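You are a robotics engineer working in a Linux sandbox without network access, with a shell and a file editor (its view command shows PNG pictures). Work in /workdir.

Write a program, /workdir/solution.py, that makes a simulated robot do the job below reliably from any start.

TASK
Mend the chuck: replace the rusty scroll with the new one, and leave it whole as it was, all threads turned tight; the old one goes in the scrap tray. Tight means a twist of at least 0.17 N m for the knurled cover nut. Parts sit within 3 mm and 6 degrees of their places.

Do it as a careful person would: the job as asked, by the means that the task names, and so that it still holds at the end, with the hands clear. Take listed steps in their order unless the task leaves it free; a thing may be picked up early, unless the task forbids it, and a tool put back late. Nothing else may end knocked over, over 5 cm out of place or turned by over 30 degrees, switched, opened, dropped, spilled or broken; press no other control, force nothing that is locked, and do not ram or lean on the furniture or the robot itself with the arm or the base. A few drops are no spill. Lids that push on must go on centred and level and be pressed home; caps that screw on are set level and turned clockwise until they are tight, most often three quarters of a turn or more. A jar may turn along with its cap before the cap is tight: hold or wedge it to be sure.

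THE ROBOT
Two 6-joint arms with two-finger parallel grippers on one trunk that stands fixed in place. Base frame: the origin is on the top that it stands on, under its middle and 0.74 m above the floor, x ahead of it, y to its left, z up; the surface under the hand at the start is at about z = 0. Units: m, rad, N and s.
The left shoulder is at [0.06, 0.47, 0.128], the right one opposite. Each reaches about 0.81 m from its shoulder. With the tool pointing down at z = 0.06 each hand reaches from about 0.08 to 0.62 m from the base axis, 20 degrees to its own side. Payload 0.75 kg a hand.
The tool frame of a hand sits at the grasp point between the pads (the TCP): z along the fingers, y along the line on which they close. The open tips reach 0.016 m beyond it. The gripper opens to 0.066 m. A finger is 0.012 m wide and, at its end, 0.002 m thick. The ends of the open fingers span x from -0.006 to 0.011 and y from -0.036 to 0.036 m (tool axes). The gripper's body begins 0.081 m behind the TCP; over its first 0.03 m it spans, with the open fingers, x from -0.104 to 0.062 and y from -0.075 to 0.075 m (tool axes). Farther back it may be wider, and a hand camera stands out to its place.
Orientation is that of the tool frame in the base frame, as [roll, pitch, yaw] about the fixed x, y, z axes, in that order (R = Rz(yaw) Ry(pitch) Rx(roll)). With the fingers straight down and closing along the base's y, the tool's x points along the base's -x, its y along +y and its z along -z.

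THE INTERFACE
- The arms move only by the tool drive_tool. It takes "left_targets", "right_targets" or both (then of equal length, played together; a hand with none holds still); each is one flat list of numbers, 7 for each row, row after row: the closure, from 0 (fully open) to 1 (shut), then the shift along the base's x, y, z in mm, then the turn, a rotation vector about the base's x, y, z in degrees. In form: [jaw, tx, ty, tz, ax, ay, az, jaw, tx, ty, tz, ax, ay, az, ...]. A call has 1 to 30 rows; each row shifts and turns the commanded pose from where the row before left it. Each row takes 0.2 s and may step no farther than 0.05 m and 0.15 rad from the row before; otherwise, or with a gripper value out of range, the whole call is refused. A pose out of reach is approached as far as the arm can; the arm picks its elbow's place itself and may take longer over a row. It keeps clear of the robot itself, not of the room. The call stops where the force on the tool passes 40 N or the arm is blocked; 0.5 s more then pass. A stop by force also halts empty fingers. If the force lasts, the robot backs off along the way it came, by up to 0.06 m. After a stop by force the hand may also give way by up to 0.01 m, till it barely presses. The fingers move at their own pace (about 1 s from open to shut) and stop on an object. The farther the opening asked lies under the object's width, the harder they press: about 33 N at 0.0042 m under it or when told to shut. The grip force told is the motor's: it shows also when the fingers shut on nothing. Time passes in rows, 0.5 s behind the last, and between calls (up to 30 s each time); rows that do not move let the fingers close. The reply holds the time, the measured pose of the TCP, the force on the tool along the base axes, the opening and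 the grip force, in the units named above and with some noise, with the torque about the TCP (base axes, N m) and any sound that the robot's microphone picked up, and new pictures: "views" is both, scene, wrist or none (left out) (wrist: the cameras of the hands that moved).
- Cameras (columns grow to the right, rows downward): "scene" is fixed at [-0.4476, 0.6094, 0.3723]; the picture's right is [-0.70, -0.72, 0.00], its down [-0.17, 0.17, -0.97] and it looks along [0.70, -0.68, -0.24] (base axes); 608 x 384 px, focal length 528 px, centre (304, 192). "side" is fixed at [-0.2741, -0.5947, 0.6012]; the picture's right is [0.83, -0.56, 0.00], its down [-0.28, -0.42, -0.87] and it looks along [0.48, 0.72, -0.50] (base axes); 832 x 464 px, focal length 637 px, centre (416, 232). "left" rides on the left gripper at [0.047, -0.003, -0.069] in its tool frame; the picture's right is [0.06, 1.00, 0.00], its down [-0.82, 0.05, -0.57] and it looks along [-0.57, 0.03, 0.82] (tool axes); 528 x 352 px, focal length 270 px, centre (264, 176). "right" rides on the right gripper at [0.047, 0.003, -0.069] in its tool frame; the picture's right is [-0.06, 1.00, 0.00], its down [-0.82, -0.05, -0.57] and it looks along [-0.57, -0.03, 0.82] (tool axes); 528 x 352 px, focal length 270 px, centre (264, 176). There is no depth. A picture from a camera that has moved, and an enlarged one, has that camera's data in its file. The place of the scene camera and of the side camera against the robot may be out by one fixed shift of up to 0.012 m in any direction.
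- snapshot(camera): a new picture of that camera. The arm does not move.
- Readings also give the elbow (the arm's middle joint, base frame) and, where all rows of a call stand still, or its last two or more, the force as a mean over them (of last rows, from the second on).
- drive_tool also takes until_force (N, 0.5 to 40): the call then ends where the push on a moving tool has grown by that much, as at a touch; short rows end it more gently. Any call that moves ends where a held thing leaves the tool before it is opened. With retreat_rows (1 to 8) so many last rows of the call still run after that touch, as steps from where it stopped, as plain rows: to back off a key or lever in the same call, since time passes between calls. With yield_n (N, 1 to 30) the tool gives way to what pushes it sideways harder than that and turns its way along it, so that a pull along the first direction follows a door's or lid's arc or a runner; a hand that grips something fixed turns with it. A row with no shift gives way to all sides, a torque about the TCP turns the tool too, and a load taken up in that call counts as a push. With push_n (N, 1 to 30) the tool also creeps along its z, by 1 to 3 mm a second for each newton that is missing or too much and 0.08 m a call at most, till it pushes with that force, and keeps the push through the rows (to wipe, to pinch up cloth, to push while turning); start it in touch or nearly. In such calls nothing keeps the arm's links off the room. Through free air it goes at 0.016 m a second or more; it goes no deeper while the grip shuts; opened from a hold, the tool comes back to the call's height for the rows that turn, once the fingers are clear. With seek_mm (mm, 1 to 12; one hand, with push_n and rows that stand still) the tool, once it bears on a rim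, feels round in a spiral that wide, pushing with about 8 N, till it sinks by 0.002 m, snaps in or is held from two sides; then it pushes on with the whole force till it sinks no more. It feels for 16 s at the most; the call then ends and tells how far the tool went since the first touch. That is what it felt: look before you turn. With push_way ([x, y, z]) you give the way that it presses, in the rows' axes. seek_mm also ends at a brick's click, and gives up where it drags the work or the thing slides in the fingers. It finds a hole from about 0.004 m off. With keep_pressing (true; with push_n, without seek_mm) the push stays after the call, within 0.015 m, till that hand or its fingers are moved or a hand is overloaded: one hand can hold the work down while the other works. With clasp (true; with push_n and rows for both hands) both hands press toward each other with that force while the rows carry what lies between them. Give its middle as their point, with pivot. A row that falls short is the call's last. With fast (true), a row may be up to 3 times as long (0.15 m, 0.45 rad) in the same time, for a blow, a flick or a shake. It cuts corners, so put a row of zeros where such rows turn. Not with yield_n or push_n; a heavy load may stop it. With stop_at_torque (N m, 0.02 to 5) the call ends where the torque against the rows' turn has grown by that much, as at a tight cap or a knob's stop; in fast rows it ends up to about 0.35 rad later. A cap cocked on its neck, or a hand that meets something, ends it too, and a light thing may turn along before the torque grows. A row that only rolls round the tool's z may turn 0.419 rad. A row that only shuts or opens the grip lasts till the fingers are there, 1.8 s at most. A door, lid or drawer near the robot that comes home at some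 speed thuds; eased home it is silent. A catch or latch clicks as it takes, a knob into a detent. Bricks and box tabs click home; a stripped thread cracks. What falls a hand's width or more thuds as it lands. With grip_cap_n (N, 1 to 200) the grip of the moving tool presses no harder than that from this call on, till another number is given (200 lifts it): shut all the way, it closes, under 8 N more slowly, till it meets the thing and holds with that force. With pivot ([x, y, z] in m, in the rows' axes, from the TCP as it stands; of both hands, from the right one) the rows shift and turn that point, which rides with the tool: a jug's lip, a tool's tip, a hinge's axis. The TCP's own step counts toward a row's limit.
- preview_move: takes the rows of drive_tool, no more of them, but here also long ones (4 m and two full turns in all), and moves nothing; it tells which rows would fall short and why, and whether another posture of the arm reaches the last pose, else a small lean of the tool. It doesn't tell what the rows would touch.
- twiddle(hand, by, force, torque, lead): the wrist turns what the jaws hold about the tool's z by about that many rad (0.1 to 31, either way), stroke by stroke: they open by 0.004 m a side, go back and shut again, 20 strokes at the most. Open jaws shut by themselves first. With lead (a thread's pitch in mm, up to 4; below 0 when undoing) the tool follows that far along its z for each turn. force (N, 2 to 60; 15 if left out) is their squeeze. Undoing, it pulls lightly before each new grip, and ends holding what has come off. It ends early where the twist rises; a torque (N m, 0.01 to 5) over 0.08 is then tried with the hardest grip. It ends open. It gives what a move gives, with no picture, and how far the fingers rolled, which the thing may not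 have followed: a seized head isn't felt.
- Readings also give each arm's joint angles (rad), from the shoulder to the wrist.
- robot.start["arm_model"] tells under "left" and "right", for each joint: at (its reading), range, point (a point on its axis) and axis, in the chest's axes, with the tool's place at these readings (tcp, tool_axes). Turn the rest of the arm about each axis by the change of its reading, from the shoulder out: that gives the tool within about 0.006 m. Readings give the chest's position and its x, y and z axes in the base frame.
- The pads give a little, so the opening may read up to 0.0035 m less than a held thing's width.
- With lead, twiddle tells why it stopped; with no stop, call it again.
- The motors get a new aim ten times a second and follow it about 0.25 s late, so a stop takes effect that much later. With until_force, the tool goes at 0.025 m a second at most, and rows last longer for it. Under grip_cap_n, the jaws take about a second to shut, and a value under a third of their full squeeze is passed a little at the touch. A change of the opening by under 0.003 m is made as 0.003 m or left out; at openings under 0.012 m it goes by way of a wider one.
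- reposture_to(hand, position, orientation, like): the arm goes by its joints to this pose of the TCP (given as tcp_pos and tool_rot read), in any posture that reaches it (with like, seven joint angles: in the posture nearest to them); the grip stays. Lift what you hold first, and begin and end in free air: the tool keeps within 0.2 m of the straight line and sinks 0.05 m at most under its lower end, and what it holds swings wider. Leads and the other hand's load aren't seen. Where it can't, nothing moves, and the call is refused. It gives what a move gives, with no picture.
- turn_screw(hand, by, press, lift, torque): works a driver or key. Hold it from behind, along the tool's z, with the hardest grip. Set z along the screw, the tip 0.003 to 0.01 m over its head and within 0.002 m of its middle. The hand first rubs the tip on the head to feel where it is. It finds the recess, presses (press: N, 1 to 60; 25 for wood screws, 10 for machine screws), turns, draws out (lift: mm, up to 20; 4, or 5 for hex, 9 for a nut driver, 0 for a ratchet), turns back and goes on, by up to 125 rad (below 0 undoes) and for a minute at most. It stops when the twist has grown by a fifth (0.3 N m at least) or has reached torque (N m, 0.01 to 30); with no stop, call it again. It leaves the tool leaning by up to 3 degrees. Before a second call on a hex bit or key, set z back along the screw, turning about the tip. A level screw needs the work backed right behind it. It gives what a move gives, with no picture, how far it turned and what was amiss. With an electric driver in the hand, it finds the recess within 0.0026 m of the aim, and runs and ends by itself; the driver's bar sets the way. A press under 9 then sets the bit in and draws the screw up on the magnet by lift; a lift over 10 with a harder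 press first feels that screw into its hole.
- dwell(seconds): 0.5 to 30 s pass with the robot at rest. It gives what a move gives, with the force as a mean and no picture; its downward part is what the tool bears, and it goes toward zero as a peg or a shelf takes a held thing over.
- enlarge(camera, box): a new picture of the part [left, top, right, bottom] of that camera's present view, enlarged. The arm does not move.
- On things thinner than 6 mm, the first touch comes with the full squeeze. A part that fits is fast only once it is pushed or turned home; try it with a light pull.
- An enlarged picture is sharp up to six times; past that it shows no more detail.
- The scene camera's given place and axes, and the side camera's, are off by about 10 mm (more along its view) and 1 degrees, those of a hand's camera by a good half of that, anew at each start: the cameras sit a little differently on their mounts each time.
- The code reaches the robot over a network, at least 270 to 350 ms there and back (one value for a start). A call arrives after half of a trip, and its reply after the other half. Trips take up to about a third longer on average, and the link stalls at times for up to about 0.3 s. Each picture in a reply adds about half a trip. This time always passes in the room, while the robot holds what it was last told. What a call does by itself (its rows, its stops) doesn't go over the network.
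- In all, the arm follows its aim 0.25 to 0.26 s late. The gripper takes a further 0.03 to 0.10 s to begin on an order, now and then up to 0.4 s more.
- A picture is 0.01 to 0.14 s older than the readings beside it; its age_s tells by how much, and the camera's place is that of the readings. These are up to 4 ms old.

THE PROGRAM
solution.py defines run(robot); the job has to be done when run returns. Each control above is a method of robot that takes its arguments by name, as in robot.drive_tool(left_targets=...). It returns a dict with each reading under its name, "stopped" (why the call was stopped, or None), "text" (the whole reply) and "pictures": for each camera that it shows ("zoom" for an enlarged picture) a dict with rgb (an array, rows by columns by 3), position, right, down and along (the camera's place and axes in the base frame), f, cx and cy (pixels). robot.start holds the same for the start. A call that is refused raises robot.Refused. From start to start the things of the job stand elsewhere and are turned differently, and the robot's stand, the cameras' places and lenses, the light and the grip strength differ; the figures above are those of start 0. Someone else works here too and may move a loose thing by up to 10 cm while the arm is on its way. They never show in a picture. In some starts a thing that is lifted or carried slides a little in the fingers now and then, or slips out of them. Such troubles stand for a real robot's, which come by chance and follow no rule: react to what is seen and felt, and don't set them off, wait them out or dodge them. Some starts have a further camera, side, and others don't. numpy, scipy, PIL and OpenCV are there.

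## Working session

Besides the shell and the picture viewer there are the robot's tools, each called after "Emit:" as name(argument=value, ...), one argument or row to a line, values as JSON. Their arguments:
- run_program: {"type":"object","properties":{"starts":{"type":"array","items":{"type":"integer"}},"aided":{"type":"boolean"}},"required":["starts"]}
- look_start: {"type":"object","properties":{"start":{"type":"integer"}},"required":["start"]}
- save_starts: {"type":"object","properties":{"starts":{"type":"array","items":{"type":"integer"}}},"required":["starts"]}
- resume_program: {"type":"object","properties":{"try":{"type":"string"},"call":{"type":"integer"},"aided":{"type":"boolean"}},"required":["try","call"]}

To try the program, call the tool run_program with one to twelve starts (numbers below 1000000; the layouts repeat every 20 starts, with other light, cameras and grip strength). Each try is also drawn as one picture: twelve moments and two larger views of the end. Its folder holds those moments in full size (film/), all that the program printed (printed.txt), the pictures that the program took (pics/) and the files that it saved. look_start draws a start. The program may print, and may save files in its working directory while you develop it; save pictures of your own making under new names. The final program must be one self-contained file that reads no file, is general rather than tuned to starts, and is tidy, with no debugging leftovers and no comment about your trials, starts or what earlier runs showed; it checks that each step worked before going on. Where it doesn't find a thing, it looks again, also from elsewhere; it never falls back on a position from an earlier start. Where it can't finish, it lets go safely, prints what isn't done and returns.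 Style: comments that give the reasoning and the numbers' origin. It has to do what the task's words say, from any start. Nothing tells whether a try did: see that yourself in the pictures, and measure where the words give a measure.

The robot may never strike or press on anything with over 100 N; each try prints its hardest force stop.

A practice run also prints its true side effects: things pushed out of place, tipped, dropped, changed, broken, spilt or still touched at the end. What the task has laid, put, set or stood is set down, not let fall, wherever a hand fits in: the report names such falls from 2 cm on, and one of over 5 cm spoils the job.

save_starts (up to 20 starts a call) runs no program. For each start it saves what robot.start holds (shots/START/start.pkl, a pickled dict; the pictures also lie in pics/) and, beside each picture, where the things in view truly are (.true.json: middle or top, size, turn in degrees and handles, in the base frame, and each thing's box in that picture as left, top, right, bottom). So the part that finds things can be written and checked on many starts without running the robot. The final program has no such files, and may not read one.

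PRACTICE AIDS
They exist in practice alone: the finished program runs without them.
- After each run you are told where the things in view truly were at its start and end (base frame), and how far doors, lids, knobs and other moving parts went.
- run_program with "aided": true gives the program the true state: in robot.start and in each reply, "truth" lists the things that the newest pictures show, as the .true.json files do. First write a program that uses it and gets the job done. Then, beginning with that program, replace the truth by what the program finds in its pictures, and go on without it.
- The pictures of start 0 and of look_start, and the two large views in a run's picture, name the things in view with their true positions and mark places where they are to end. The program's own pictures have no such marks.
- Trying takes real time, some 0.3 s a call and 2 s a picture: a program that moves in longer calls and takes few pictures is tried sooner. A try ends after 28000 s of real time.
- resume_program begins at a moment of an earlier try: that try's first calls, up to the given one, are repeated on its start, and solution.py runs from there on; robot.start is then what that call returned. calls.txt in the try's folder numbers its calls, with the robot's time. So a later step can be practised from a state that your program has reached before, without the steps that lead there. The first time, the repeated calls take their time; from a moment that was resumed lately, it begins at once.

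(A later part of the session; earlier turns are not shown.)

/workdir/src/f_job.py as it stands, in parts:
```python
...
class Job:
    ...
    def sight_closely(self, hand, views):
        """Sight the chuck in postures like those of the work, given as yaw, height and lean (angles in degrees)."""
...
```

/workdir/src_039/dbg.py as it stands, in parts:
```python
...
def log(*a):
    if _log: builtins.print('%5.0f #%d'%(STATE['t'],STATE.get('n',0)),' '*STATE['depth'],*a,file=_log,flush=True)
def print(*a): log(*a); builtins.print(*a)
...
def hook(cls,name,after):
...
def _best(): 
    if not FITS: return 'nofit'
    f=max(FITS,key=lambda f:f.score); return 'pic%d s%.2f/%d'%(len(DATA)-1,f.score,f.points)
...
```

```bash
cd /workdir; cat src/e_table.py; sed -n 1,400p src/f_job.py
```

```text
# ------------------------------------------------------------------------------------------------------- The table

class Table:
    """A map of the table, as far as the arms reach: where bare wood was seen, and how high the rest may stand."""

    CELL = 0.004
    CORNER = np.array([-0.16, -0.88])

    def __init__(self):
        x, y = np.mgrid[:220, :380] * self.CELL
        self.cells = np.dstack([x + self.CORNER[0], y + self.CORNER[1], 0 * x])
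        self.bare = np.zeros(x.shape, bool)

    def disc(self, centre, radius):
        return (self.cells[..., 0] - centre[0]) ** 2 + (self.cells[..., 1] - centre[1]) ** 2 < radius ** 2

    def index(self, points):
        i = ((points[..., :2] - self.CORNER) / self.CELL).round().astype(int)
        i = np.clip(i, 0, np.array(self.bare.shape) - 1)
        return i[..., 0], i[..., 1]

    def flatten(self, shot, colour, height):
        """A colour's mask as it would lie on a level plane at this height, and the cells that the shot shows.
        Rays flatter than 32 degrees are left out, as a small tilt of the camera moves them far."""
        uv = shot.project(self.cells + UP * height)
        seen = shot.sees(uv) & self.disc(shot.eye, 1.6 * (shot.eye[2] - height))
        return (shot.sample(shot.colours[colour].astype(np.float32), uv) > 0.5) & seen, seen

    def note(self, shot):
        self.bare |= self.flatten(shot, 'wood', 0)[0]

    def blobs(self, shot, colour, height, inner, outer):
        """Places where the colour, at this height, fills the inner radius and ends within the outer; best first."""
        mask, seen = (m.astype(np.float32) for m in self.flatten(shot, colour, height))
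        n = int(outer / self.CELL) + 4
        r = np.hypot(*np.mgrid[-n:n + 1, -n:n + 1]) * self.CELL

        def share(region):
            kernel = region.astype(np.float32) / region.sum()
            return cv2.filter2D(mask, -1, kernel) / np.maximum(cv2.filter2D(seen, -1, kernel), 0.6)
        score = cv2.GaussianBlur(share(r <= inner) - share((r > outer) & (r <= outer + 0.012)), (0, 0), 1.2)
        peaks = (score == ndimage.maximum_filter(score, n)) & (score > 0.4)
        return list(self.cells[peaks][np.argsort(-score[peaks])])

    def heights(self, things):
        """The height of each cell, given the known things as (centre, radius, top). Whatever else covers the wood
        is taken to rise from its front edge like the leaflet, the tallest thing here: by 61 degrees to 0.27 m."""
        known = np.zeros(self.bare.shape)
        for centre, radius, top in things:
            known = np.maximum(known, self.disc(centre, radius) * top)
        unknown = ndimage.binary_opening(~self.bare & (known == 0) & (self.cells[..., 0] > 0), iterations=2)
        rows = np.arange(len(unknown))[:, None]
        depth = (rows - np.maximum.accumulate(rows * ~unknown, axis=0)) * self.CELL
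        guessed = ndimage.maximum_filter1d(np.minimum(1.8 * depth, 0.27), 15, axis=1)
        return np.maximum(known, guessed)

    def intrusion(self, heights, T, points):
        """How far each of these points of the tool lies under the heights when the tool is at T."""
        points = apply(T, points)
        return heights[self.index(points)] - points[:, 2]


# --------------------------------------------------------------------------------------------------------- The job

HIGH = 0.3          # at this height the fingertips pass over everything on the table
TALL = 0.18         # a way that needs more than this crosses something taller than the chuck
NEAREST = 0.19      # nearer to its shoulder than this, a hand would meet its own arm
MOST_LEAN = 0.63    # leant further, the camera or the gripper's body would come down on the table
STROKE = 5.6        # of the last joint's full turn, this much is used on a nut

# Places (x, y, yaw in degrees) from which the right camera covers its half of the table. They overlap, so that what
# the fingers hide in one view shows in another, and they differ in posture, as the calibration needs.
LOOKOUTS = [(0.17, -0.2, 90), (0.14, -0.25, 0), (0.22, -0.33, -40), (0.3, -0.42, 110), (0.22, -0.25, 190),
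            (0.32, -0.56, 20)]
FINGER_VIEWS = (OPEN, 0.04, 0.02)


class Job:
    def __init__(self, robot):
        self.right, self.left = Hand(robot, 'right'), Hand(robot, 'left')
        self.table = Table()
        self.chuck = None       # its pose
        self.tray = None        # its middle
        self.barred = []        # grasps on the way to which a hand met something
        # The seats are given in the chuck's frame here, and moved once the chuck has been found.
        ordinals = ('first', 'second', 'third')
        self.nuts = [Part(f'{nth} nut', NUT, 'grey', upright(s + UP * LID)) for nth, s in zip(ordinals, STUDS)]
        self.cover = Part('cover', COVER, 'green', upright(UP * 0.088))
        self.pinions = [Part(f'{nth} pinion', PINION, 'black', upright(0.056 * level(a) + UP * 0.077, a + np.pi))
                        for nth, a in zip(ordinals, SLOT_ANGLES)]
        self.old = Part('rusty scroll', SCROLL, 'rust', upright(UP * 0.0555))
        self.new = Part('new scroll', SCROLL, 'steel', upright(UP * 0.0555))
        self.parts = [*self.nuts, self.cover, *self.pinions, self.old, self.new]

    def steps(self):
        """The whole job, in its order, as (description, action)."""
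        def each(verb, parts, deliver):
            return [(f'{verb} the {p.name}', functools.partial(self.carry, self.right, p, deliver)) for p in parts]
        return [('find the chuck and the new scroll', self.survey),
                ('find the scrap tray', self.survey_left),
                *each('take off', [*self.nuts, self.cover, *self.pinions], self.park),
                ('put the rusty scroll in the scrap tray', self.scrap),
                *each('fit', [self.new, *self.pinions, self.cover], self.insert),
                *each('screw on and tighten', self.nuts, self.screw_on)]

    # Keeping clear. The arms know nothing of the room, so every low move is laid over a height map.

    def heights(self, without=None):
        """The height map. The robot's own are the mast at the origin, which leans back, and the arms' feet."""
        things = [((0, 0), 0.055, 0.11), (self.right.shoulder, 0.09, 0.2), (self.left.shoulder, 0.09, 0.2)]
        things += [((-0.39 * (z - 0.11), 0), 0.025, z + 0.02) for z in np.arange(0.11, 0.5, 0.04)]
        things += [(self.chuck[:3, 3], 0.118, 0.004), (self.chuck[:3, 3], 0.066, STUD_TOP)]     # plate and body
        if self.tray is not None:
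            things.append((self.tray, 0.108, 0.032))
        things += [disc for p in self.parts if p.pose is not None and p is not without for disc in p.discs()]
        return self.table.heights(things)

    def way(self, hand, target):
        """Poses that lead to the target, or as low over it as is clear. The way is kept low, as a part may slip out:
        it rises only where something stands, and draws in toward the shoulder to get round what is tall."""
        heights = ndimage.maximum_filter(self.heights(hand.load), 7)        # 12 mm to spare at the sides
        points = hand_points(hand.width)
        if hand.load:
            points = np.vstack([points, apply(hand.held, hand.load.kind.hull)])

        def clear(T):       # 16 mm to spare below, as a moving arm sags by up to 10 mm
            return T[2, 3] + max(0, self.table.intrusion(heights, T, points).max() + 0.016)
        corners = [hand.tool] + [hand.tool_at(q) for q in hand.path_to([target], 0.015)]
        if hand.load and hand.load.kind is PINION:
            corners = self.round_chuck(corners, hand.held)
        low = min(hand.tool[2, 3], target[2, 3])
        for T in corners[1:-1]:
            reach, outward = norm(T[:2, 3] - hand.shoulder[:2]), level(hand.outward(T[:3, 3]))
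            for r in np.arange(max(reach, NEAREST), NEAREST - 0.005, -0.01):
                T[:3, 3] = hand.shoulder + r * outward + UP * low
                if clear(T) < max(TALL, low + 0.001):
                    break
        poses = corners[:1]
        for A, B in zip(corners, corners[1:]):
            n = math.ceil(norm(gap(A, B)[:2]) / 0.02 + 1e-6)
            poses += [nudged(A, gap(A, B) * k / n) for k in range(1, n + 1)]
        # Rise once and sink once, and always rise before moving on.
        need = np.array([clear(T) for T in poses])
        need[1:-1] = ndimage.maximum_filter1d(need, 3)[1:-1]
        need = np.minimum(np.maximum.accumulate(need), np.maximum.accumulate(need[::-1])[::-1])
        way = []
        for i, T in enumerate(poses):
            for z in (need[i], need[i:i + 2].max()):
                pose = shifted(T, UP * (z - T[2, 3]))
                if not way or norm(gap(way[-1], pose)) > 0.001:
                    way.append(pose)
        return way

    def round_chuck(self, poses, held):
        """Bend a way that crosses the open chuck round its front: no finger gets at a pinion that falls inside."""
        c = self.chuck[:3, 3]
        places = np.array([(T @ held)[:3, 3] for T in poses]) * [1, 1, 0]
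        if norm(places - c, axis=1).min() > 0.05:       # the cavity's radius is 0.048
            return poses
        ends = [math.atan2(*(p - c)[1::-1]) for p in places[[0, -1]]]
        corners = np.array([places[0], *(c + 0.08 * level(a) for a in np.linspace(*ends, 12)), places[-1]])
        along = np.r_[0, np.cumsum(norm(np.diff(corners, axis=0), axis=1))]
        bent = np.transpose([np.interp(np.linspace(0, along[-1], len(poses)), along, x) for x in corners.T])
        return [shifted(T, by) for T, by in zip(poses, bent - places)]

    def travel(self, hand, target):
        """Go the way to the target, leaning where it is too high to reach. After a stop, try once more, higher."""
        way = []
        for T in self.way(hand, target):
            leant = hand.within_reach(T) if T[2, 3] > 0.12 else None
            way.append(T if leant is None else leant)
        for _ in range(2):
            stopped = hand.move(*way, rest=1)
            if norm(gap(hand.tool, way[-1])[:3]) < 0.02:
                return
            way = way[int(np.argmin([norm(gap(hand.tool, T)) for T in way])):]
            if stopped:
                hand.rise(0.03)
                way = [shifted(T, UP * 0.03) for T in way[:-1]] + way[-1:]
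        raise GiveUp(f'the {hand.side} arm is held up on its way')

    @staticmethod
    def go_high(hand, x, y, yaw):
        """Go straight up and then to a place above everything; False if that is out of reach."""
        T = hand.within_reach(downward([x, y, HIGH], yaw))
        if T is None:
            return False
        first = hand.within_reach(shifted(hand.tool, UP * max(0, HIGH - 0.01 - hand.tool[2, 3])))
        hand.move(*([] if first is None else [first]), T, step=0.03, rest=2)
        return True

    def withdraw(self, hand):
        """Take the hand up in front of its own shoulder, out of the other's way."""
        x, y, _ = hand.shoulder
        self.go_high(hand, x + 0.2, y * 0.8, 0)

    # Finding the chuck and the tray

    def survey(self):
        """Find the chuck, calibrate the right arm by it, map the table and find the new scroll."""
        hand = self.right
        self.withdraw(self.left)
        shots = [self.sight(hand) for x, y, yaw in LOOKOUTS if self.go_high(hand, x, y, math.radians(yaw))]
        if self.chuck is None:
            raise GiveUp('the chuck is not in sight')
        # The first sighting was rough, and the arm's foot has taken up its error. Hand that back to the chuck.
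        self.chuck[:2, 3] -= hand.errors[12:14]
        hand.errors[12:14] = 0
        shots += self.sight_closely(hand, [(0, 0.22, 0), (70, 0.21, 0), (150, 0.21, 0), (90, 0.19, -12), (110, 0.17, 0)])
        for part in self.parts:
            part.seat = self.chuck @ part.seat
            part.pose = None if part is self.new else part.seat
        for shot in shots:
            shot.T = hand.tool_at(shot.q) @ hand.mount
            self.table.note(shot)
        if not any(self.follow_up(hand, self.new, shot) for shot in shots):
            self.find(hand, self.new)

    def survey_left(self):
        """Calibrate the left arm by the chuck while that is still closed, and find the tray."""
        hand, c = self.left, self.chuck[:3, 3]
        self.withdraw(self.right)
        for width in FINGER_VIEWS:
            hand.sight_fingers(width)
        yaw = hand.outward(c)
        self.go_high(hand, *(c - 0.18 * level(yaw))[:2], yaw)
        self.sight(hand)
        yaw = math.degrees(yaw)
        self.sight_closely(hand, [(yaw, 0.22, 0), (yaw + 70, 0.21, 0), (yaw - 60, 0.2, 0), (yaw, 0.17, 0)])
        self.find_tray()
        self.withdraw(hand)

    def sight(self, hand):
        """Calibrate from where the hand stands, by its fingers if they are still wanted and by the closed chuck."""
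        if len(hand.finger_sightings) < len(FINGER_VIEWS):
            hand.sight_fingers(FINGER_VIEWS[len(hand.finger_sightings)])
        shot = hand.look()
        self.sight_chuck(hand, shot, closed_chuck)
        return shot

    def sight_closely(self, hand, views):
        """Sight the chuck in postures like those of the work, given as yaw, height and lean (angles in degrees)."""
        c, shots = self.chuck[:3, 3], []
        for yaw, z, lean in views:
            yaw = math.radians(yaw)
            T = hand.within_reach(downward(c - 0.03 * level(yaw) + UP * z, yaw, math.radians(lean)), c + UP * LID)
            if T is not None:
                hand.move(shifted(T, UP * max(0, hand.tool[2, 3] - T[2, 3]) / 2), T, step=0.03, rest=2)
                shots.append(self.sight(hand))
        if len(hand.sightings) < 3 or not hand.finger_sightings:
            raise GiveUp(f'the {hand.side} camera does not make out the chuck and the fingers')
        return shots

    def sight_chuck(self, hand, shot, shape):
        """Look for the chuck in the shot and, if it is there, calibrate the arm by it. Till the arm is known it is
        sought at every green spot; the leaflet's drawings of it fail the fit, or do not stand on the table."""
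        if len(hand.sightings) > 1:
            priors = [self.chuck]
        else:
            yaws = np.radians(np.arange(0, 360, 15)) if self.chuck is None else [heading(self.chuck)]
            priors = [upright(p, yaw) for p in self.table.blobs(shot, 'green', LID, *COVER.blob)[:4] for yaw in yaws]
        if not priors:
            return
        spread = np.array([0.02] * 3 + [0.08] * 3)      # an uncalibrated camera is some 5 degrees off
        rough = max((Fit(shot, shape, T, spread, COARSE) for T in priors), key=lambda f: f.hits)
        fit = best_fit(shot, shape, rough.T, spread / 2, COARSE)
        if fit.score >= 0.7 and fit.points >= 150 and tilt(fit.T) < 0.25 and abs(fit.T[2, 3]) < 0.06:
            if self.chuck is None:
                self.chuck = upright(fit.T[:3, 3] * [1, 1, 0], heading(fit.T))
            hand.add_sighting(shot, fit, self.chuck)

    def find_tray(self):
        """Look for the red tray, 0.15 m square, over the left half of the table. It counts once it has been
        seen from right above; the camera looks back under the hand, so the TCP stands 0.06 m short of it."""
        hand, c = self.left, self.chuck[:3, 3]
        places = [] if self.tray is None else [(*self.tray[:2], hand.outward(c))]
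        places += [(c[0], c[1] + 0.3, -np.pi / 2), (c[0], c[1] + 0.2, 0), (0.3, 0.3, np.pi / 2), (0.3, 0.45, 0)]
        for x, y, yaw in places:
            for _ in range(2):
                if not self.go_high(hand, *(np.array([x, y, 0]) - 0.06 * level(yaw))[:2], yaw):
                    break
                shot = hand.look()
                self.table.note(shot)
                found = self.table.blobs(shot, 'red', 0.024, 0.07, 0.085)
                if not found:
                    break
                if norm(found[0][:2] - (x, y)) < 0.04:
                    self.tray = found[0]
                    return
                x, y = found[0][:2]
        raise GiveUp('the scrap tray is not in sight')

    # Finding and measuring the parts. A loose part is never taken on trust: it may have rolled or been moved.

    def find(self, hand, part):
        """Measure where the part is: at its last known place, else near it, else anywhere on the hand's half."""
        views = []
        if part.pose is not None:
            if self.inspect(hand, part, part.pose):
                return
            p, yaw = part.pose[:3, 3], heading(hand.tool) + np.pi
            views = [(*(p - 0.08 * level(yaw + a))[:2], yaw + a) for a in (0, 2.1, -2.1)]
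        mirror = 1 if hand is self.right else -1
        for x, y, yaw in views + [(x, y * mirror, math.radians(yaw) * mirror) for x, y, yaw in LOOKOUTS]:
            hand.set_jaws(OPEN)
            if self.go_high(hand, x, y, yaw):
                shot = hand.look()
                self.table.note(shot)
                if self.follow_up(hand, part, shot):
                    return
        if part.kind is not PINION or norm(part.pose[:3, 3] - part.seat[:3, 3]) > 0.06:
            raise GiveUp(f'the {part.name} is not in sight')
        part.pose = part.seat       # dark on dark, it may have dropped into its slot unseen; the grip will tell

    def follow_up(self, hand, part, shot):
        """Take a close look at everything in the shot that may be the part."""
        guesses = self.candidates(part, shot)
        if part.kind in (SCROLL, COVER) and part.pose is not None and part.over_seat:
            guesses = itertools.chain(guesses, self.perched(part, shot, part.pose))
        return any(self.inspect(hand, part, guess) for guess in guesses)

    def candidates(self, part, shot):
        """The poses of the spots, on the table or on the chuck, that have the part's colour and outline
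        and are not some other known thing."""
        k, heights = part.kind, self.heights(part)
        others = [p for p in self.parts if p is not part and p.pose is not None]
        tip = 0.02 if k in (NUT, PINION) else 0.12      # the wide parts may lie aslant on something
        for floor in (0, LID):
            for p in self.table.blobs(shot, part.colour, floor + 0.012, *k.blob):
                p = p + UP * floor
                on_chuck = norm(p[:2] - self.chuck[:2, 3]) < 0.065
                taken = any(norm(other.pose[:3, 3] - p) < 0.6 * other.kind.radius + 0.007
                            for other in others if floor == 0 or other.kind is k)
                if taken or on_chuck != (floor > 0) or heights[self.table.index(p)] > floor + 2 * k.radius + 0.01:
                    continue
                spread = [0.006] * 3 + [tip, tip, 0.2]
                fit = self.likeliest(Fit(shot, part.outline(T), T, spread, MEDIUM) for T in part.ways_to_lie(p))
                if fit.score > 0.68 and fit.points > 50:
                    yield shifted(fit.T, UP * (floor - apply(fit.T, k.hull)[:, 2].min()))

    def perched(self, part, shot, guess):
        """The pose of a part that has come to lie higher or lower than guessed, maybe aslant, if there is one."""
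        spread = [0.008, 0.008, 0.005, 0.12, 0.12, 0.15]
        fit = self.likeliest(Fit(shot, part.outline(guess), shifted(guess, UP * z), spread, COARSE)
                             for z in np.arange(-0.042, 0.05, 0.007) if guess[2, 3] + z > -0.002)
        if fit.score > 0.62 and fit.points > 50:
            yield fit.T

    @staticmethod
    def likeliest(fits):
        """The best fit of those that rest on enough points not to be chance."""
        return max(fits, key=lambda f: f.score * (f.points > 50))

    def inspect(self, hand, part, guess):
        """Hover over the guessed pose and fit the part's outline, till it is seen from right over its grasp, where
        what is left of the arm's error cancels. On success the part's pose is set."""
        before = part.pose
        for _ in range(5):
            part.pose = guess
            T = None if guess is None else self.grasp(hand, part)
            if T is None:
                break
            hand.set_jaws(part.opening(T))
            self.travel(hand, shifted(T, UP * 0.045))
            shot = hand.look()
            self.table.note(shot)
            spread = np.r_[0.005, 0.005, 0.003, [0.06 if tilt(guess) > 0.08 else 0.015] * 2, 0.1]
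            fit = best_fit(shot, part.outline(guess), guess, spread, COARSE, tries=8, enough=0.8)
            if part.kind is NUT and not part.at_seat:
                # Upside down a nut shows the same two circles and more, so that reading is given a start.
                T = fit.T @ rigid(turn([0, np.pi, 0]), 2 * DISC)
                flipped = best_fit(shot, part.outline(T), T, spread, COARSE, tries=3)
                fit = max(fit, flipped, key=lambda f: f.score + 0.1 * part.toppled(f.T))
            if fit.score < (0.5 if part.over_seat else 0.6) or fit.points < 40:     # the chuck hides some edges
                guess = next(itertools.chain(self.candidates(part, shot), self.perched(part, shot, guess)), None)
            elif norm(gap(guess, fit.T)[:3]) > 0.008:
                guess = fit.T
            else:
                part.pose = fit.T
                return True
        part.pose = before
        return False

    @staticmethod
    def measure_held(hand):
        """Fit the part in the fingers. The pads fix it along y and about x; it may slide down, and a pinion may
        droop about its tail. The known pose is given a start over those."""
        k = hand.load.kind
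        if (k is NUT and abs(hand.skew) > 0.3) or (k is PINION and hand.held[0, 0] > -0.5):
            return      # held this way, the fingers hide it
        shot = hand.look(MIDDLE if k in (NUT, PINION) else None)
        shot.T = hand.mount
        spread = np.array([0.002, 0.0004, 0.003, 0.01, 0.008 if k is PINION else 0.04, 0.08 if k is COVER else 0.005])
        fits = [Fit(shot, k.outline, shifted(hand.held, UP * slide), spread, COARSE) for slide in np.arange(4) * 0.004]
        fit = max(fits, key=lambda f: f.score + 0.1 * (f is fits[0]))
        if k is PINION and fit.score < 0.5:
            spread[4] = 0.08
            drooped = [nudged(hand.held, np.array([0, 0, 0.017, 0, 1, 0]) * a) for a in (0.15, 0.3, 0.45, 0.6)]
            fits = [fit] + [Fit(shot, k.outline, T, spread, COARSE) for T in drooped]
            fit = max(fits, key=lambda f: f.score + 0.2 * (f is fits[0]))
        if fit.score > 0.45:
            hand.held = fit.T

    @staticmethod
    def seated(hand, part):
        """Check from above, at two heights if need be, that the part which was let go lies in its seat, a little
        better than the task's 3 mm. If not, it is to be found anew."""
        spread = np.array([0.003, 0.003, 0.001 if part.kind is PINION else 0.002, 0.01, 0.01, 0.03])
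        seat = part.nearest_seat(part.pose)
        for _ in range(2):
            fit = best_fit(hand.look(), part.kind.outline, seat, spread, MEDIUM, tries=4, enough=0.85)
            miss = gap(seat, fit.T)
            if fit.score > 0.42 and norm(miss[:2]) < 0.0025 and miss[2] < 0.0028:
                part.pose = part.seat
                return True
            hand.rise(0.012)
        part.pose = seat
        return False

    # Picking up

    def carry(self, hand, part, deliver):
        """Pick the part up and deliver it. Where it slips out, find it and begin again; where it is held
        awkwardly or three times does not go home, put it down for a new grip."""
        misses = 0
        for _ in range(14):
            try:
                if hand.load is None and not self.pick(hand, part):
                    self.let_go(hand, part)
                    part.pose = part.pose.copy()        # no longer taken as built in
                elif misses == 3 or (hand.awkward and deliver != self.park):
                    misses = 0
                    self.park(hand, part)
                elif deliver(hand, part):
                    return
                else:
                    misses += 1
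            except Slipped:
                print(f'The {part.name} slipped out of the fingers; looking for it.')
                part.pose = self.fallen(part, hand.tool @ hand.held)
                self.let_go(hand, part)
        raise GiveUp(f'the {part.name} would not go to its place')

    def fallen(self, part, T):
        """Where a part that fell from the pose T is likely to lie."""
        if norm(T[:2, 3] - part.seat[:2, 3]) < 0.01:
            return part.seat if part.kind is PINION else shifted(part.nearest_seat(T), UP * part.kind.landing)
        floor = min(self.heights(part)[self.table.index(T[:3, 3])], T[2, 3])
        return part.lying(np.r_[T[:2, 3], floor if floor > 0.02 else 0], heading(T))

    def grasps(self, hand, part):
        """The ways to take the part, the best first: with the wrist's roll near its middle and no lean."""
        k, pose = part.kind, part.pose
        outward = hand.outward(pose[:3, 3])
        around = np.radians(sorted(range(-160, 161, 20), key=abs))
        if part.toppled(pose):
            # Grip it across its disc, leaning toward its face. Put down with the opposite lean, it comes upright
            # or nearer to it. The tips stay 5 mm over the table.
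            faces = outward + around if tilt(pose) > 2.8 else [math.atan2(pose[1, 2], pose[0, 2])]
            middle = apply(pose, DISC)
```

```bash
cd /workdir; sed -n 400,760p src/f_job.py; cat src/dbg.py; cat w/x_inj.py
```

```text
            middle = apply(pose, DISC)
            pads = middle + UP * max(0, 0.009 - middle[2])
            poses = [downward(pads, yaw + back * np.pi, lean if back else -lean)
                     for lean in (MOST_LEAN, MOST_LEAN / 2, 0) for yaw in faces for back in (1, 0)]
            return [shifted(T, -0.012 * T[:3, 2] - 0.003 * T[:3, 0]) for T in poses]
        if k is PINION:
            yaws = [0, 0.1, -0.1, 0.2, -0.2, np.pi / 2, -np.pi / 2, np.pi]
        elif k is COVER:        # toward a stud's hole, so that the camera sees how the cover is turned
            to_seat = heading(part.seat) - hand.outward(part.seat[:3, 3])
            yaws = sorted(STUD_ANGLES, key=lambda a: abs(wrap(to_seat + a)))
        else:
            yaws = outward - heading(pose) + around
        leans = (0, 0.25, -0.25, 0.5, -0.5) if k in (NUT, PINION) else (0,)
        return [pose @ part.grasp(yaw, lean) for lean in leans for yaw in yaws]

    def grasp(self, hand, part):
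        """The first grasp that is within reach, also from 0.06 m above, and clear of the neighbours; else the one
        that is least hampered; else None."""
        heights = ndimage.maximum_filter(self.heights(part), 3)
        choices = []
        for T in self.grasps(hand, part):
            above = hand.within_reach(shifted(T, UP * 0.06), most=0.35)
            T = hand.within_reach(T if above is None else rigid(above[:3, :3], T[:3, 3]), most=0.35)
            if T is None:
                continue
            cost = (self.table.intrusion(heights, T, hand_points(part.opening(T))) - 0.002).clip(0).sum()
            cost += 0.03 * sum(norm(gap(T, B) * np.repeat([30, 1], 3)) < 0.5 for B in self.barred)
            if cost == 0 or part.at_seat:
                return T
            choices.append((cost, T))
        return min(choices, key=lambda choice: choice[0])[1] if choices else None

    def pick(self, hand, part):
        """Grip the part and lift it; False if that fails."""
        if not part.built_in:
            self.find(hand, part)
        T = self.grasp(hand, part)
        if T is None:
            raise GiveUp(f'the {part.name} is out of reach')
        if part.built_in or norm(gap(hand.tool, T)[3:]) > 0.3:
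            hand.set_jaws(part.opening(T))
            self.travel(hand, shifted(T, UP * 0.04))
        if part.built_in and hand is self.left:         # this arm has had fewer sightings
            self.sight_chuck(hand, hand.look(), open_chuck)
        if part.kind is NUT and part.at_seat:
            self.unscrew(part)
        elif hand.descend(T):
            hand.set_jaws(0)
        elif hand.tool[2, 3] > T[2, 3] + 0.002:
            self.barred.append(T)
        if not hand.holds(part):
            return False
        # The pads centre the part, and they square a pinion's shaft.
        held = inv(hand.tool) @ part.pose
        held[1, 3] = 0
        if part.kind is PINION and abs(held[1, 0]) < 0.7:
            shaft = held[:3, 0] * [1, 0, 1] / norm(held[::2, 0])
            across = np.array([0, np.sign(held[1, 1]), 0])
            held[:3, :3] = np.c_[shaft, across, np.cross(shaft, across)]
        hand.load, hand.held = part, held
        if part.pose[2, 3] < 0.02:
            self.table.bare |= self.table.disc(part.pose[:3, 3], part.kind.radius + 0.008)
        return self.lift(hand)

    def lift(self, hand):
        """Draw the part straight up, in steps that feel for a jam, till it is free; False if it is stuck."""
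        part, T = hand.load, hand.tool
        height = 0.022 + part.kind.clear * part.at_seat
        for z in [*np.arange(0.004, height - 0.003, 0.007), height]:
            if hand.move(shifted(T, UP * z)) or hand.force[2] < STUCK:
                hand.touch(T, 0.004)
                return False
        self.measure_held(hand)
        return True

    # Putting down

    @staticmethod
    def let_go(hand, part):
        hand.set_jaws(max(part.kind.opening, min(OPEN, hand.width + 0.008)))
        hand.rise(0.035)

    def release(self, hand):
        """Let go of a part that has been put down: first just a little, so that it settles between the fingers."""
        part = hand.load
        hand.relax()
        part.pose = hand.tool @ hand.held
        hand.set_jaws(hand.width + 0.005)
        hand.drive([STILL] * 4)
        self.let_go(hand, part)

    def set_down(self, hand, rest):
        """Lower the part to this pose till it bears, and let go; False if it met something over 6 mm too early."""
        self.travel(hand, shifted(rest @ inv(hand.held), UP * 0.025))
        self.measure_held(hand)
        T = rest @ inv(hand.held)
        if hand.descend(shifted(T, UP * 0.008)):
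            hand.touch(T, 0.009)
            if hand.tool[2, 3] < T[2, 3] + 0.006:
                self.release(hand)
                return True
        hand.rise(0.03)
        return False

    @staticmethod
    def resting(hand, p, yaw):
        """The pose in which to put the load down at p: as it should lie, or as near to that as the hand can lean."""
        lean = np.clip(-hand.skew - hand.load.kind.pitch, -MOST_LEAN, MOST_LEAN)
        return hand.load.standing(p, (downward(p, yaw, lean) @ hand.held)[:3, :3])

    def free_spot(self, hand, part):
        """The nearest pose on bare table with a low way to it and room for the hand, also to take the part again."""
        k, table, now = part.kind, self.table, hand.tool
        heights = self.heights(part)
        bare = ndimage.binary_closing(table.bare, iterations=2) & (heights < 0.02)
        bare &= ~table.disc(self.chuck[:3, 3], 0.11)
        for other in self.parts:
            if other is not part and other.pose is not None:
                bare &= ~table.disc(other.pose[:3, 3], other.kind.radius)
        room = ndimage.distance_transform_edt(bare) * table.CELL
        arm = table.cells - hand.shoulder
        reach, inward = norm(arm, axis=2), -np.sign(hand.shoulder[1]) * arm[..., 1]
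        heights = ndimage.maximum_filter(heights, 7)
        points = hand_points(k.opening)
        points = points[points[:, 2] < -0.02]       # the tips have their room from the margin

        def rests(p):
            for roll in sorted(np.arange(-2.5, 2.6, 0.5), key=lambda roll: abs(roll - hand.q[5])):
                yield self.resting(hand, p, hand.outward(p) - roll)

        def fits(rest):
            poses = [rest @ inv(hand.held)] + [rest @ part.grasp(0)] * (k is PINION)
            return all(table.intrusion(heights, T, points).max() < -0.005 and hand.reaches(T) for T in poses)

        # First ask for an open finger's room all round and an easy posture; on a crowded table, for less.
        wishes = ((0.028, 0.21, 0.03, TALL), (0.024, NEAREST, -0.03, TALL), (0.016, 0.17, -0.03, 0.25))
        for margin, nearest, rear, highest in wishes:
            good = (room > k.radius + margin) & (reach > nearest) & (reach < 0.45)
            good &= (table.cells[..., 0] > rear) & (arm[..., 0] > -inward)
            spots = table.cells[::2, ::2][good[::2, ::2]]
            for p in spots[np.argsort(norm(spots - now[:3, 3], axis=1))]:
                rest = next(filter(fits, rests(p)), None) if good[table.index(p)] else None
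                if rest is None:
                    continue
                way = self.way(hand, shifted(rest @ inv(hand.held), UP * 0.025))
                if all(T[2, 3] < highest for T in way if norm(T[:2, 3] - now[:2, 3]) > 0.1):
                    return rest
                good &= ~table.disc(p, 0.025)
        raise GiveUp(f'there is no room to put the {part.name} down')

    def park(self, hand, part):
        rest = self.free_spot(hand, part)
        if not self.set_down(hand, rest):
            self.table.bare &= ~self.table.disc(rest[:3, 3], part.kind.radius + 0.02)
            return False
        part.pose = part.lying(part.pose[:3, 3] * [1, 1, 0], heading(part.pose))
        return True

    def scrap(self):
        self.withdraw(self.right)
        self.find_tray()
        self.carry(self.left, self.old, self.put_in_tray)
        self.withdraw(self.left)

    def put_in_tray(self, hand, part):
        """Set the part down on the tray's floor. If it meets a wall, or no red shows all round it afterwards
        (in shadow that looks like rust), the tray has been moved: look for it again."""
        if self.set_down(hand, self.resting(hand, self.tray + UP * 0.004, hand.outward(self.tray))):
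            shot, p = hand.look(), part.pose[:3, 3]
            (red, seen), (dull_red, _) = (self.table.flatten(shot, colour, 0.01) for colour in ('red', 'rust'))
            around = seen & self.table.disc(p, 0.064) & ~self.table.disc(p, 0.054)
            if (red | dull_red)[around].sum() > 0.8 * around.sum():
                return True
        elif not self.park(hand, part):
            return False
        self.find_tray()
        return False

    # Building in

    @staticmethod
    def home(hand):
        """The tool's pose that puts the load on its seat. A round part is turned to suit the wrist."""
        part = hand.load
        seat = part.seat
        if part.kind in (SCROLL, NUT):
            yaw = hand.outward(seat[:3, 3]) + (STROKE / 2 if part.kind is NUT else 0)
            seat = upright(seat[:3, 3], yaw - heading(hand.tool) - np.pi + heading(hand.tool @ hand.held))
        elif part.kind is COVER:
            ways = (spun(seat, a) for a in SLOT_ANGLES)
            seat = next((T for T in ways if hand.reaches(T @ inv(hand.held))), seat)
        return shifted(seat, UP * part.kind.landing) @ inv(hand.held)

    def enter(self, hand, part):
        """Put the held part into its seat (a nut: on its thread) and keep hold; False if it stays high."""
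        k = part.kind
        self.travel(hand, shifted(self.home(hand), UP * (k.clear + 0.02)))
        self.measure_held(hand)
        T = self.home(hand)
        inward = part.seat[:3, 0] * (k is PINION)
        above = shifted(T, UP * (k.clear + 0.004) + 0.001 * inward)
        if hand.descend(above):
            hand.settle(above, 0.0005)
            if k is PINION:
                # The head is wider than the slot. It goes down 1 mm clear of the wall and is then drawn out
                # against that, which fixes its place along the shaft.
                hand.touch(shifted(T, UP * 0.004 + 0.001 * inward))
                if hand.tool[2, 3] < T[2, 3] + 0.008:
                    hand.settle(shifted(T, UP * 0.002 - 0.0025 * inward), tries=2)
                    hand.touch(depth=0.012)
            else:
                hand.touch(T, 0.006)
                if hand.tool[2, 3] > T[2, 3] + (0.0007 if k is NUT else 0.002):
                    # It bears on an edge, or has slid in the fingers: feel round for the way in and measure anew.
                    hand.drive([STILL] * 10, push_n=6 if k is NUT else 10, seek_mm=3 if k is NUT else 4)
                    hand.touch(depth=hand.tool[2, 3] - T[2, 3] + 0.006)
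                    self.measure_held(hand)
                    T = self.home(hand)
            miss = gap(T, hand.tool)
            if norm(miss[:2]) < 0.004 and miss[2] < (0.003 if k is PINION else 0.0022):
                return True
        hand.move(shifted(T, UP * (k.clear + 0.012)), step=0.005)
        return False

    def insert(self, hand, part):
        if not self.enter(hand, part):
            return False
        self.release(hand)
        return self.seated(hand, part)

    # The nuts. The wrist turns them stroke by stroke. Between the strokes the fingers go up over the nut, as there is
    # no room to swing them past the cover's hub, and they come down on the stud's axis again.

    def regrip(self, nut, height, roll):
        """Let go of the nut, which stands so high over its seat, turn the wrist to this angle and grip it again."""
        hand = self.right

        def pose(above):
            return downward(nut.seat[:3, 3] + UP * (height + NUT.grip[2] + above), heading(hand.tool) + np.pi)
        for _ in range(3):
            hand.set_jaws(NUT.opening)
            hand.move(pose(0.003), pose(0.026))
            hand.roll(roll - hand.q[5])
            if hand.descend(pose(0)):
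                hand.set_jaws(0)
                if hand.holds(nut):
                    return True
        return False

    def stroke(self, nut, turned, angle, **options):
        """Grip the nut, which stands so many rad off its seat, and turn it; gives the new count and if it stopped."""
        hand = self.right
        if not self.regrip(nut, np.clip(turned * PITCH, 0, THREAD), -math.copysign(STROKE / 2, angle)):
            return turned, False
        before = hand.q[5]
        stopped = hand.roll(angle, **options)
        return turned - (hand.q[5] - before), stopped

    @staticmethod
    def holds_down(hand):
        """Pull lightly: a nut that is on its thread holds the hand down, a loose one comes along."""
        T = hand.tool
        for z in (0.004, 0.007, 0.01):
            hand.move(shifted(T, UP * z))
            if hand.force[2] < PULL:
                break
        return hand.tool[2, 3] < T[2, 3] + 0.003

    def unscrew(self, nut):
        """Turn the nut till it is off its thread, and keep hold of it. A tight one is first broken loose slowly.
        From its seat the turns are counted; a nut that was found on its stud is tried after each stroke."""
        hand = self.right
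        turned = np.clip(nut.pose[2, 3] - nut.seat[2, 3] - 0.003, 0, THREAD - 0.002) / PITCH
        tight = turned == 0
        for _ in range(16):
            if tight:
                turned, tight = self.stroke(nut, 0, -0.5, step=0.1)[0], False
            else:
                turned, tight = self.stroke(nut, turned, -STROKE, stop_at_torque=0.15)
            if not hand.holds(nut):
                return
            z = hand.tool[2, 3]
            counted_off = turned * PITCH > THREAD + 0.0001 and not tight
            if counted_off if nut.built_in else not self.holds_down(hand):
                nut.pose = shifted(nut.seat, UP * (THREAD + hand.tool[2, 3] - z))
                return
        raise GiveUp(f'the {nut.name} does not come off')

    def screw_on(self, hand, nut):
        """Start the nut with one stroke, make sure that it has taken the thread, run it down and tighten it."""
        if not self.enter(hand, nut):
            return False
        before = hand.q[5]
        hand.roll(STROKE / 2 - before, stop_at_torque=0.12)
        if not self.holds_down(hand):
            return False
        hand.load, nut.pose = None, nut.seat.copy()
        drag = self.run_down(nut, THREAD / PITCH - (hand.q[5] - before))
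        tight = drag is not None and self.tighten(nut, drag)
        self.let_go(hand, nut)
        return tight and self.seated(hand, nut)

    def run_down(self, nut, turned):
        """Turn the nut till it bears, slowly in the last stroke. Gives the torque that the wrist's own friction
        reads on a free nut, or None if the nut did not stop within half a turn of its seat."""
        hand, drags = self.right, []
        for _ in range(11):
            step = 0.38 if turned > STROKE + 1 else 0.13
            turned, stopped = self.stroke(nut, turned, STROKE, step=step, stop_at_torque=0.12)
            if not hand.holds(nut):
                break
            if not stopped:
                drags.append(hand.torque[2])
            elif turned < np.pi and drags:
                return np.median(drags)
        return None

    def tighten(self, nut, drag):
        """Turn on in small steps till the pads slide on the knurl, which is at 0.2 to 0.35 N m. The second highest
        reading counts, against noise, and up to three new grips aim at half as much again as is asked."""
        hand, twists, reached = self.right, [], 0
        for _ in range(4):
            if reached > 1.5 * TIGHT or not self.regrip(nut, 0, 0):
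                break
            for _ in range(9):
                hand.roll(0.05)
                twists.append(hand.torque[2] - drag)
            reached = sorted(twists)[-2]
        return reached > TIGHT

    def leave(self):
        """Put down whatever is still held, on a free spot or else straight down, and take both hands away."""
        for hand in (self.right, self.left):
            with contextlib.suppress(GiveUp, Slipped):
                if hand.load:
                    self.park(hand, hand.load)
            with contextlib.suppress(Slipped):
                if hand.load:
                    hand.touch(depth=hand.tool[2, 3])
            if hand.closure == 1:
                hand.set_jaws(min(OPEN, hand.width + 0.016))
            self.withdraw(hand)


def run(robot):
    job = Job(robot)
    steps = job.steps()
    try:
        while steps:
            steps[0][1]()
            steps.pop(0)
        print('The chuck is whole again with the new scroll, and the rusty one is in the scrap tray.')
    except (GiveUp, robot.Refused) as reason:
        print(f'Stopped: {reason}. Not done:', '; '.join(description for description, _ in steps))
    with contextlib.suppress(robot.Refused):
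        job.leave()


import pickle,builtins,os,traceback,time
np.set_printoptions(precision=4,suppress=True,linewidth=220)
DATA=[]; CALLS=[]; rad=math.radians; STATE={'t':0,'truth':[],'depth':0}
def draw(v,shape,T,im=None,k=1,col=(0,255,0)):
    if im is None:
        im=cv2.resize(v.rgb[...,::-1],None,fx=k,fy=k,interpolation=cv2.INTER_CUBIC)
    P,n,off,ok=measure(v,shape,T,2.5)
    for u,g in zip(v.project(P),ok&(abs(off)<0.8)):
        cv2.circle(im,tuple(((u+.5)*k-.5).round().astype(int).tolist()),0 if k<2 else 1,col if g else (0,0,255),-1)
    return im
def load(d):
    pic=dict(d['pic'])
    if 'png' in pic: pic['rgb']=cv2.imdecode(pic['png'],1)
    v=Shot(pic,d['T']); v.hidden=np.unpackbits(d['hidden'])[:v.h*v.w].reshape(v.h,v.w)
    v.q=d['q']; return v
def mm(x): return np.r_[np.array(x[:3])*1000,np.degrees(x[3:])].round(1)
def P3(T): return None if T is None else '[%.1f %.1f %.1f y%.0f t%.1f]'%(*T[:3,3]*1000,np.degrees(heading(T)),np.degrees(tilt(T)))
class Counted:
    def __init__(s,robot,n=0): s.r=robot; s.n=n; s.start=robot.start; s.Refused=robot.Refused
    def __getattr__(s,name):
        f=getattr(s.r,name)
        def g(**kw):
            s.n+=1; r=f(**kw); CALLS.append((name,kw,{k:v for k,v in r.items() if k not in('pictures','text','truth')}))
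            STATE['t']=r.get('t',STATE['t']); STATE['n']=s.n
            if r.get('pictures'): STATE['truth']=r.get('truth',[])
            if r.get('heard'): log('HEARD',r['heard'])
            st=r.get('stopped')
            if st and not any(w in st for w in ('sank','grown','touch','torque','as much as was asked')): log('STOP',st[:110])
            return r
        return g
class _P(pickle.Pickler):
    def persistent_id(s,o):
        if isinstance(o,Counted): return 'robot'
        if isinstance(o,Kind): return 'cls:'+[k for k,v in globals().items() if v is o and k.isupper()][0]
        if isinstance(o,type) and globals().get(o.__name__) is o and o.__module__==Counted.__module__: return 'cls:'+o.__name__
        if isinstance(o,dict) and 'pictures' in o and o.get('pictures'): return 'none'
def restore(robot,path):
    class U(pickle.Unpickler):
        def persistent_load(s,k): return robot if k=='robot' else {} if k=='none' else globals()[k[4:]]
    return U(open('/workdir/runs/'+path,'rb')).load()
_log=None
def log(*a):
    if _log: builtins.print('%5.0f #%d'%(STATE['t'],STATE.get('n',0)),' '*STATE['depth'],*a,file=_log,flush=True)
def print(*a): log(*a); builtins.print(*a)
def truth_of(name,T):
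    t=[t for t in STATE['truth'] if name in t['name'] and 'centre' in t]
    if not t or T is None: return ''
    t=min(t,key=lambda t:norm(np.array(t['centre'])-T[:3,3])); return 'true %s y%.0f t%.0f'%((np.array(t['centre'])*1000).round().astype(int),t['yaw'],t['tilt'])
def hook(cls,name,after):
    f=getattr(cls,name)
    def g(*a,**k):
        STATE['depth']+=1
        try: r=f(*a,**k)
        finally: STATE['depth']-=1
        m=after(r,*a,**k)
        if m: log(name,m)
        return r
    setattr(cls,name,g)
FITS=[]
def _looked(v,h,box=None):
    DATA.append(dict(tag=traceback.extract_stack()[-3].name,t=STATE['t'],side=h.side,pic=dict(png=cv2.imencode('.png',v.rgb)[1],f=v.f,cx=v.centre[0]+.5,cy=v.centre[1]+.5),T=v.T,hidden=np.packbits(v.hidden),q=v.q,tool=h.tool,width=h.width,truth=STATE['truth'],mount=h.mount,held=h.held,load=h.load and h.load.name)); FITS.clear()
def _fitted(r,f,*a,**k): FITS.append(f); del FITS[:-40]
def _best(): 
    if not FITS: return 'nofit'
    f=max(FITS,key=lambda f:f.score); return 'pic%d s%.2f/%d'%(len(DATA)-1,f.score,f.points)
def _pose(part,T):
    if T is not None and DATA: DATA[-1].update(part=part.name,fit=T)
    return P3(T)+' '+truth_of(part.name,T) if T is not None else ''
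def install():
    hook(Hand,'look',_looked); hook(Fit,'__init__',_fitted)
    hook(Hand,'sight_fingers',lambda r,h:'%s n%d %s'%(h.side,len(h.finger_sightings),_best()))
    hook(Hand,'add_sighting',lambda r,h,v,f,C:'%s pic%d s%.2f/%d was %s'%(h.side,len(DATA)-1,f.score,f.points,mm(gap(C,f.T))))
    hook(Job,'sight_chuck',lambda r,j,*a:None if r else 'FAIL '+_best())
    hook(Job,'inspect',lambda r,j,h,p,g:'%s %s %s %s d%s'%(p.name,'ok' if r else 'FAIL',_best(),_pose(p,p.pose if r else g),mm(gap(g,p.pose))[:3] if r else ''))
    hook(Job,'measure_held',lambda r,j,h:'%s rel %s %.1f %s'%(_best(),(h.held[:3,3]*1000).round(1),np.degrees(math.asin(h.held[0,2])),_pose(h.load,h.tool@h.held)))
    hook(Job,'find_tray',lambda r,j:'%s %s'%(j.tray,truth_of('scrap tray',upright(j.tray))))
    hook(Job,'free_spot',lambda r,j,h,p:P3(r))
    hook(Job,'lift',lambda r,j,h:None if r else 'STUCK')
    hook(Job,'set_down',lambda r,j,h,T:None if r else 'FAIL')
    hook(Job,'enter',lambda r,j,h,p:'ok' if r else 'FAIL')
    hook(Job,'stroke',lambda r,j,n,t,a,**k:'%.1f->%.2f %s Tz %.2f e%s F%s'%(a,r[0],'STOP' if r[1] else '',j.right.torque[2],((j.right.tool[:3,3]-n.seat[:3,3])*1000).round(1),j.right.force.round()) if r[1] or abs(a)<1 or VERBOSE else None)
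    hook(Hand,'touch',lambda r,h,T=None,depth=0:'e%s F%s'%('' if T is None else mm(gap(T,h.tool))[:3],h.force))
    hook(Job,'tighten',lambda r,j,n,drag:'drag %.2f Tz %s'%(drag,[c[2]['right_torque'][2] for c in CALLS[-11:-2]])+('' if r else ' FAIL'))
    hook(Job,'seated',lambda r,j,h,p:'%s %s %s d%s %s'%(p.name,'ok' if r else 'FAIL',_best(),(gap(p.seat,max(FITS,key=lambda f:f.score).T)[:3]@p.seat[:3,:3]*1000).round(1),truth_of(p.name,p.seat)))
    hook(Job,'pick',lambda r,j,h,p:None if r else 'FAIL w%.4f g%.0f'%(h.width,h.grip))
    hook(Job,'screw_on',lambda r,j,*a:None if r else 'FAIL')
    f0=Job.holds_down
    def hd(h):
        T=h.tool; r=f0(h); log('holds_down','ok' if r else 'FAIL',mm(gap(T,h.tool))[:3],h.force); return r
    Job.holds_down=staticmethod(hd)
    hook(Job,'regrip',lambda r,j,*a:None if r else 'FAIL')
    hook(Job,'run_down',lambda r,j,*a:None if r is not None else 'FAIL')
    hook(Job,'put_in_tray',lambda r,j,*a:None if r else 'FAIL')
    hook(Hand,'descend',lambda r,h,T:None if r else 'FAIL e%s F%s'%(mm(gap(T,h.tool)),h.force))
VERBOSE=False; RESUME=None; LAST=99
def finish(job):
    pickle.dump((DATA,dict(calls=CALLS,bare=job.table.bare,heights=job.heights())),open('data.pkl','wb'))
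def run(robot):
    global _log
    _log=open('log.txt','w'); install(); robot=Counted(robot); first=0; t0=time.time()
    if RESUME: robot.n,first,job=restore(robot,RESUME)
    else: job=Job(robot)
    try:
        for i,(name,step) in enumerate(job.steps()):
            if i<first or i>LAST: continue
            _P(open(f'cp_{i}.pkl','wb')).dump((robot.n,i,job)); log('==',i,name,'cp call',robot.n)
            step()
            if i<2: h=(job.right,job.left)[i]; log('errors',np.degrees(h.errors[:6]).round(1),mm(h.errors[6:12]),(h.errors[12:]*1000).round(1),P3(job.chuck))
        job.leave(); print('DONE %.0fs real, %.0f cpu'%(time.time()-t0,time.process_time()))
    except GiveUp as e: print('GIVEUP in',i,name,':',e); job.leave()
    except Exception: print('CRASH in',i,name,traceback.format_exc()[-700:])
    finish(job)
# practice only: let go of the carried part at random low moments
import random
INJ={'job':None,'n':{}}; RATE=(0.010,0.035)
_init=Job.__init__
def init(self,robot): _init(self,robot); INJ['job']=self; random.seed(int(self.right.q.sum()*1e6)+int(robot.start['pictures']['right']['rgb'].sum()))
Job.__init__=init
_drive=Hand.drive
def drive(self,steps,**o):
    job=INJ['job']; part=self.load
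    if part and not o and self.jaw==1 and INJ['n'].get(id(part),0)<2:
        T=self.tool; H=None
        for k,s in enumerate(steps):
            T=nudged(T,s); P=T@self.held; low=apply(P,part.kind.hull)[:,2].min()
            d=norm(P[:2,3]-job.chuck[:2,3]); over=d<0.0625
            floor=(part.seat[2,3]-0.008*(part.kind is PINION)+part.kind.landing if norm(P[:2,3]-part.seat[:2,3])<0.006 else 0.088) if over else 0
            if s[:3].any() and 0.006<low-floor<0.048 and random.random()<RATE[int(d<0.12)]:
                INJ['n'][id(part)]=INJ['n'].get(id(part),0)+1
                log('INJECT',part.name,'at r%.0f seat%.0f fall%.0f'%(d*1000,norm(P[:2,3]-part.seat[:2,3])*1000,(low-floor)*1000))
                a=[[1.0,*(s[:3]*1000),*np.degrees(s[3:])] for s in steps[:k+1]][-60:]
                while len(a)>26: self.take(self.robot.drive_tool(**{self.side+'_targets':[float(x) for r in a[:26] for x in r]})); a=a[26:]
                j=max(0,1-(self.width+0.008)/0.066)
                a+=[[j,0,0,0,0,0,0]]*3
                self.take(self.robot.drive_tool(**{self.side+'_targets':[float(x) for r in a for x in r]}))
                self.take(self.robot.drive_tool(**{self.side+'_targets':[j,0,0,0,0,0,0]*2}))
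                return _drive(self,[np.zeros(6)]*2)
    return _drive(self,steps,**o)
Hand.drive=drive
```

```bash
cd /workdir; python3 - <<'E'
import re
p='src/f_job.py'; s=open(p).read()
s=s.replace("""        shots += self.sight_closely(hand, [(0, 0.22, 0), (70, 0.21, 0), (150, 0.21, 0), (90, 0.19, -12), (110, 0.17, 0)])
""","""        views = [(0, 0.22, 0), (70, 0.21, 0), (150, 0.21, 0), (90, 0.19, -12), (110, 0.17, 0)]
        shots += self.sight_closely(hand, views)
""")
open(p,'w').write(s)
p='src/dbg.py'; s=open(p).read()
s=s.replace("""    t=[t for t in STATE['truth'] if name in t['name'] and 'centre' in t]""","""    if name.split()[-1] in ('nut','pinion'): name=name.split()[-1]
    t=[t for t in STATE['truth'] if name in t['name'] and 'centre' in t]""")
s=s.replace("""    setattr(cls,name,g)""","""    setattr(cls,name,staticmethod(g) if isinstance(cls.__dict__[name],staticmethod) else g)""")
s=s.replace("lambda r,h:'%s n%d %s'","lambda r,h,w:'%s n%d %s'")
s=s.replace("""    hook(Job,'sight_chuck',lambda r,j,*a:None if r else 'FAIL '+_best())\n""","""    hook(Job,'sight_chuck',lambda r,j,h,v,*a:None if h.sightings and h.sightings[-1][0] is v.q else 'FAIL '+_best())\n""")
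s=s.replace("hook(Job,'measure_held',lambda r,j,h:","hook(Job,'measure_held',lambda r,h:")
s=s.replace("hook(Job,'seated',lambda r,j,h,p:","hook(Job,'seated',lambda r,h,p:")
s=s.replace("""    hook(Job,'regrip',""","""    f1=Job.release
    def rel(j,h):
        T=h.tool; st=h.strain.copy(); n=len(CALLS); f1(j,h); P=[np.array(c[2][h.side+'_tcp_pos']) for c in CALLS[n-1:n+4]]
        log('release strain',(st*1000).round(),'relax',((P[1]-P[0])*1000).round(1),'open',((P[4]-P[1])*1000).round(1))
    Job.release=rel
    hook(Job,'regrip',""")
open(p,'w').write(s)
p='w/x_inj.py'; s=open(p).read(); s=s.replace('self.jaw==1','self.closure==1'); open(p,'w').write(s)
E
cat > w/lint.py <<'E'
import ast,sys,builtins,symtable,re
src=open(sys.argv[1]).read(); tree=ast.parse(src)
top=symtable.symtable(src,'s','exec'); defined={s.get_name() for s in top.get_symbols() if s.is_assigned() or s.is_imported() or s.is_namespace()}
used=set()
def walk(t):
    for s in t.get_symbols():
        if s.is_referenced() and (s.is_global() or t is top):
            used.add(s.get_name())
            if s.get_name() not in defined and not hasattr(builtins,s.get_name()): print('undefined',s.get_name(),t.get_name())
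    for c in t.get_children(): walk(c)
walk(top); print('unused globals',defined-used)
attrs_load={n.attr for n in ast.walk(tree) if isinstance(n,ast.Attribute) and isinstance(n.ctx,ast.Load)}
attrs_store={n.attr for n in ast.walk(tree) if isinstance(n,ast.Attribute) and isinstance(n.ctx,ast.Store)}
members=set()
for c in tree.body:
    if isinstance(c,ast.ClassDef):
        for m in c.body:
            if isinstance(m,ast.FunctionDef): members.add(m.name)
            elif isinstance(m,ast.Assign): members|={t.id for t in m.targets if isinstance(t,ast.Name)}
            elif isinstance(m,ast.AnnAssign): members.add(m.target.id)
print('unused members',(members|attrs_store)-attrs_load)
own={'self','hand','part','shot','fit','k','job','nut','table','other','f','best','rough'}
print('unknown attrs',{(n.value.id,n.attr) for n in ast.walk(tree) if isinstance(n,ast.Attribute) and isinstance(n.value,ast.Name) and n.value.id in own and n.attr not in members|attrs_store})
for f in ast.walk(tree):
    if isinstance(f,ast.FunctionDef):
        st={n.id for n in ast.walk(f) if isinstance(n,ast.Name) and isinstance(n.ctx,ast.Store)}|{a.arg for a in f.args.args}
        ld={n.id for n in ast.walk(f) if isinstance(n,ast.Name) and isinstance(n.ctx,ast.Load)}
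        u=st-ld-{'_'}
        if u: print('unused locals',f.name,u)
print('long',[i+1 for i,l in enumerate(src.split('\n')) if len(l)>120], len(src.split('\n')))
E
cat src/[a-f]_*.py > /tmp/final.py; python3 w/lint.py /tmp/final.py; cat mk.sh; ./mk.sh; python3 -c "import solution"; cat w/sum.sh
```

```text
unused globals {'run'}
unused members {'__init__'}
unknown attrs {('table', 'mean')}
unused locals nut_outline {'eye'}
unused locals grasps {'self'}
long [] 1657
#!/bin/bash
# usage: mk.sh ["python line" ...]   (debug build)
cd /workdir; cat src/[a-f]_*.py src/dbg.py > solution.py; for l in "$@"; do if [ -f "$l" ]; then cat "$l"; else echo "$l"; fi >> solution.py; done; python3 -m py_compile solution.py
#!/bin/bash
# usage: sum.sh 029
for d in /workdir/runs/$1_*; do echo "--- $(basename $d)"; grep -E 'INJECT|FAIL|STOP stop|STUCK|HEARD|slipped|GIVEUP|CRASH|DONE|The ' $d/log.txt | grep -v 'sight_chuck FAIL' | cut -c1-${2:-150}; done
```

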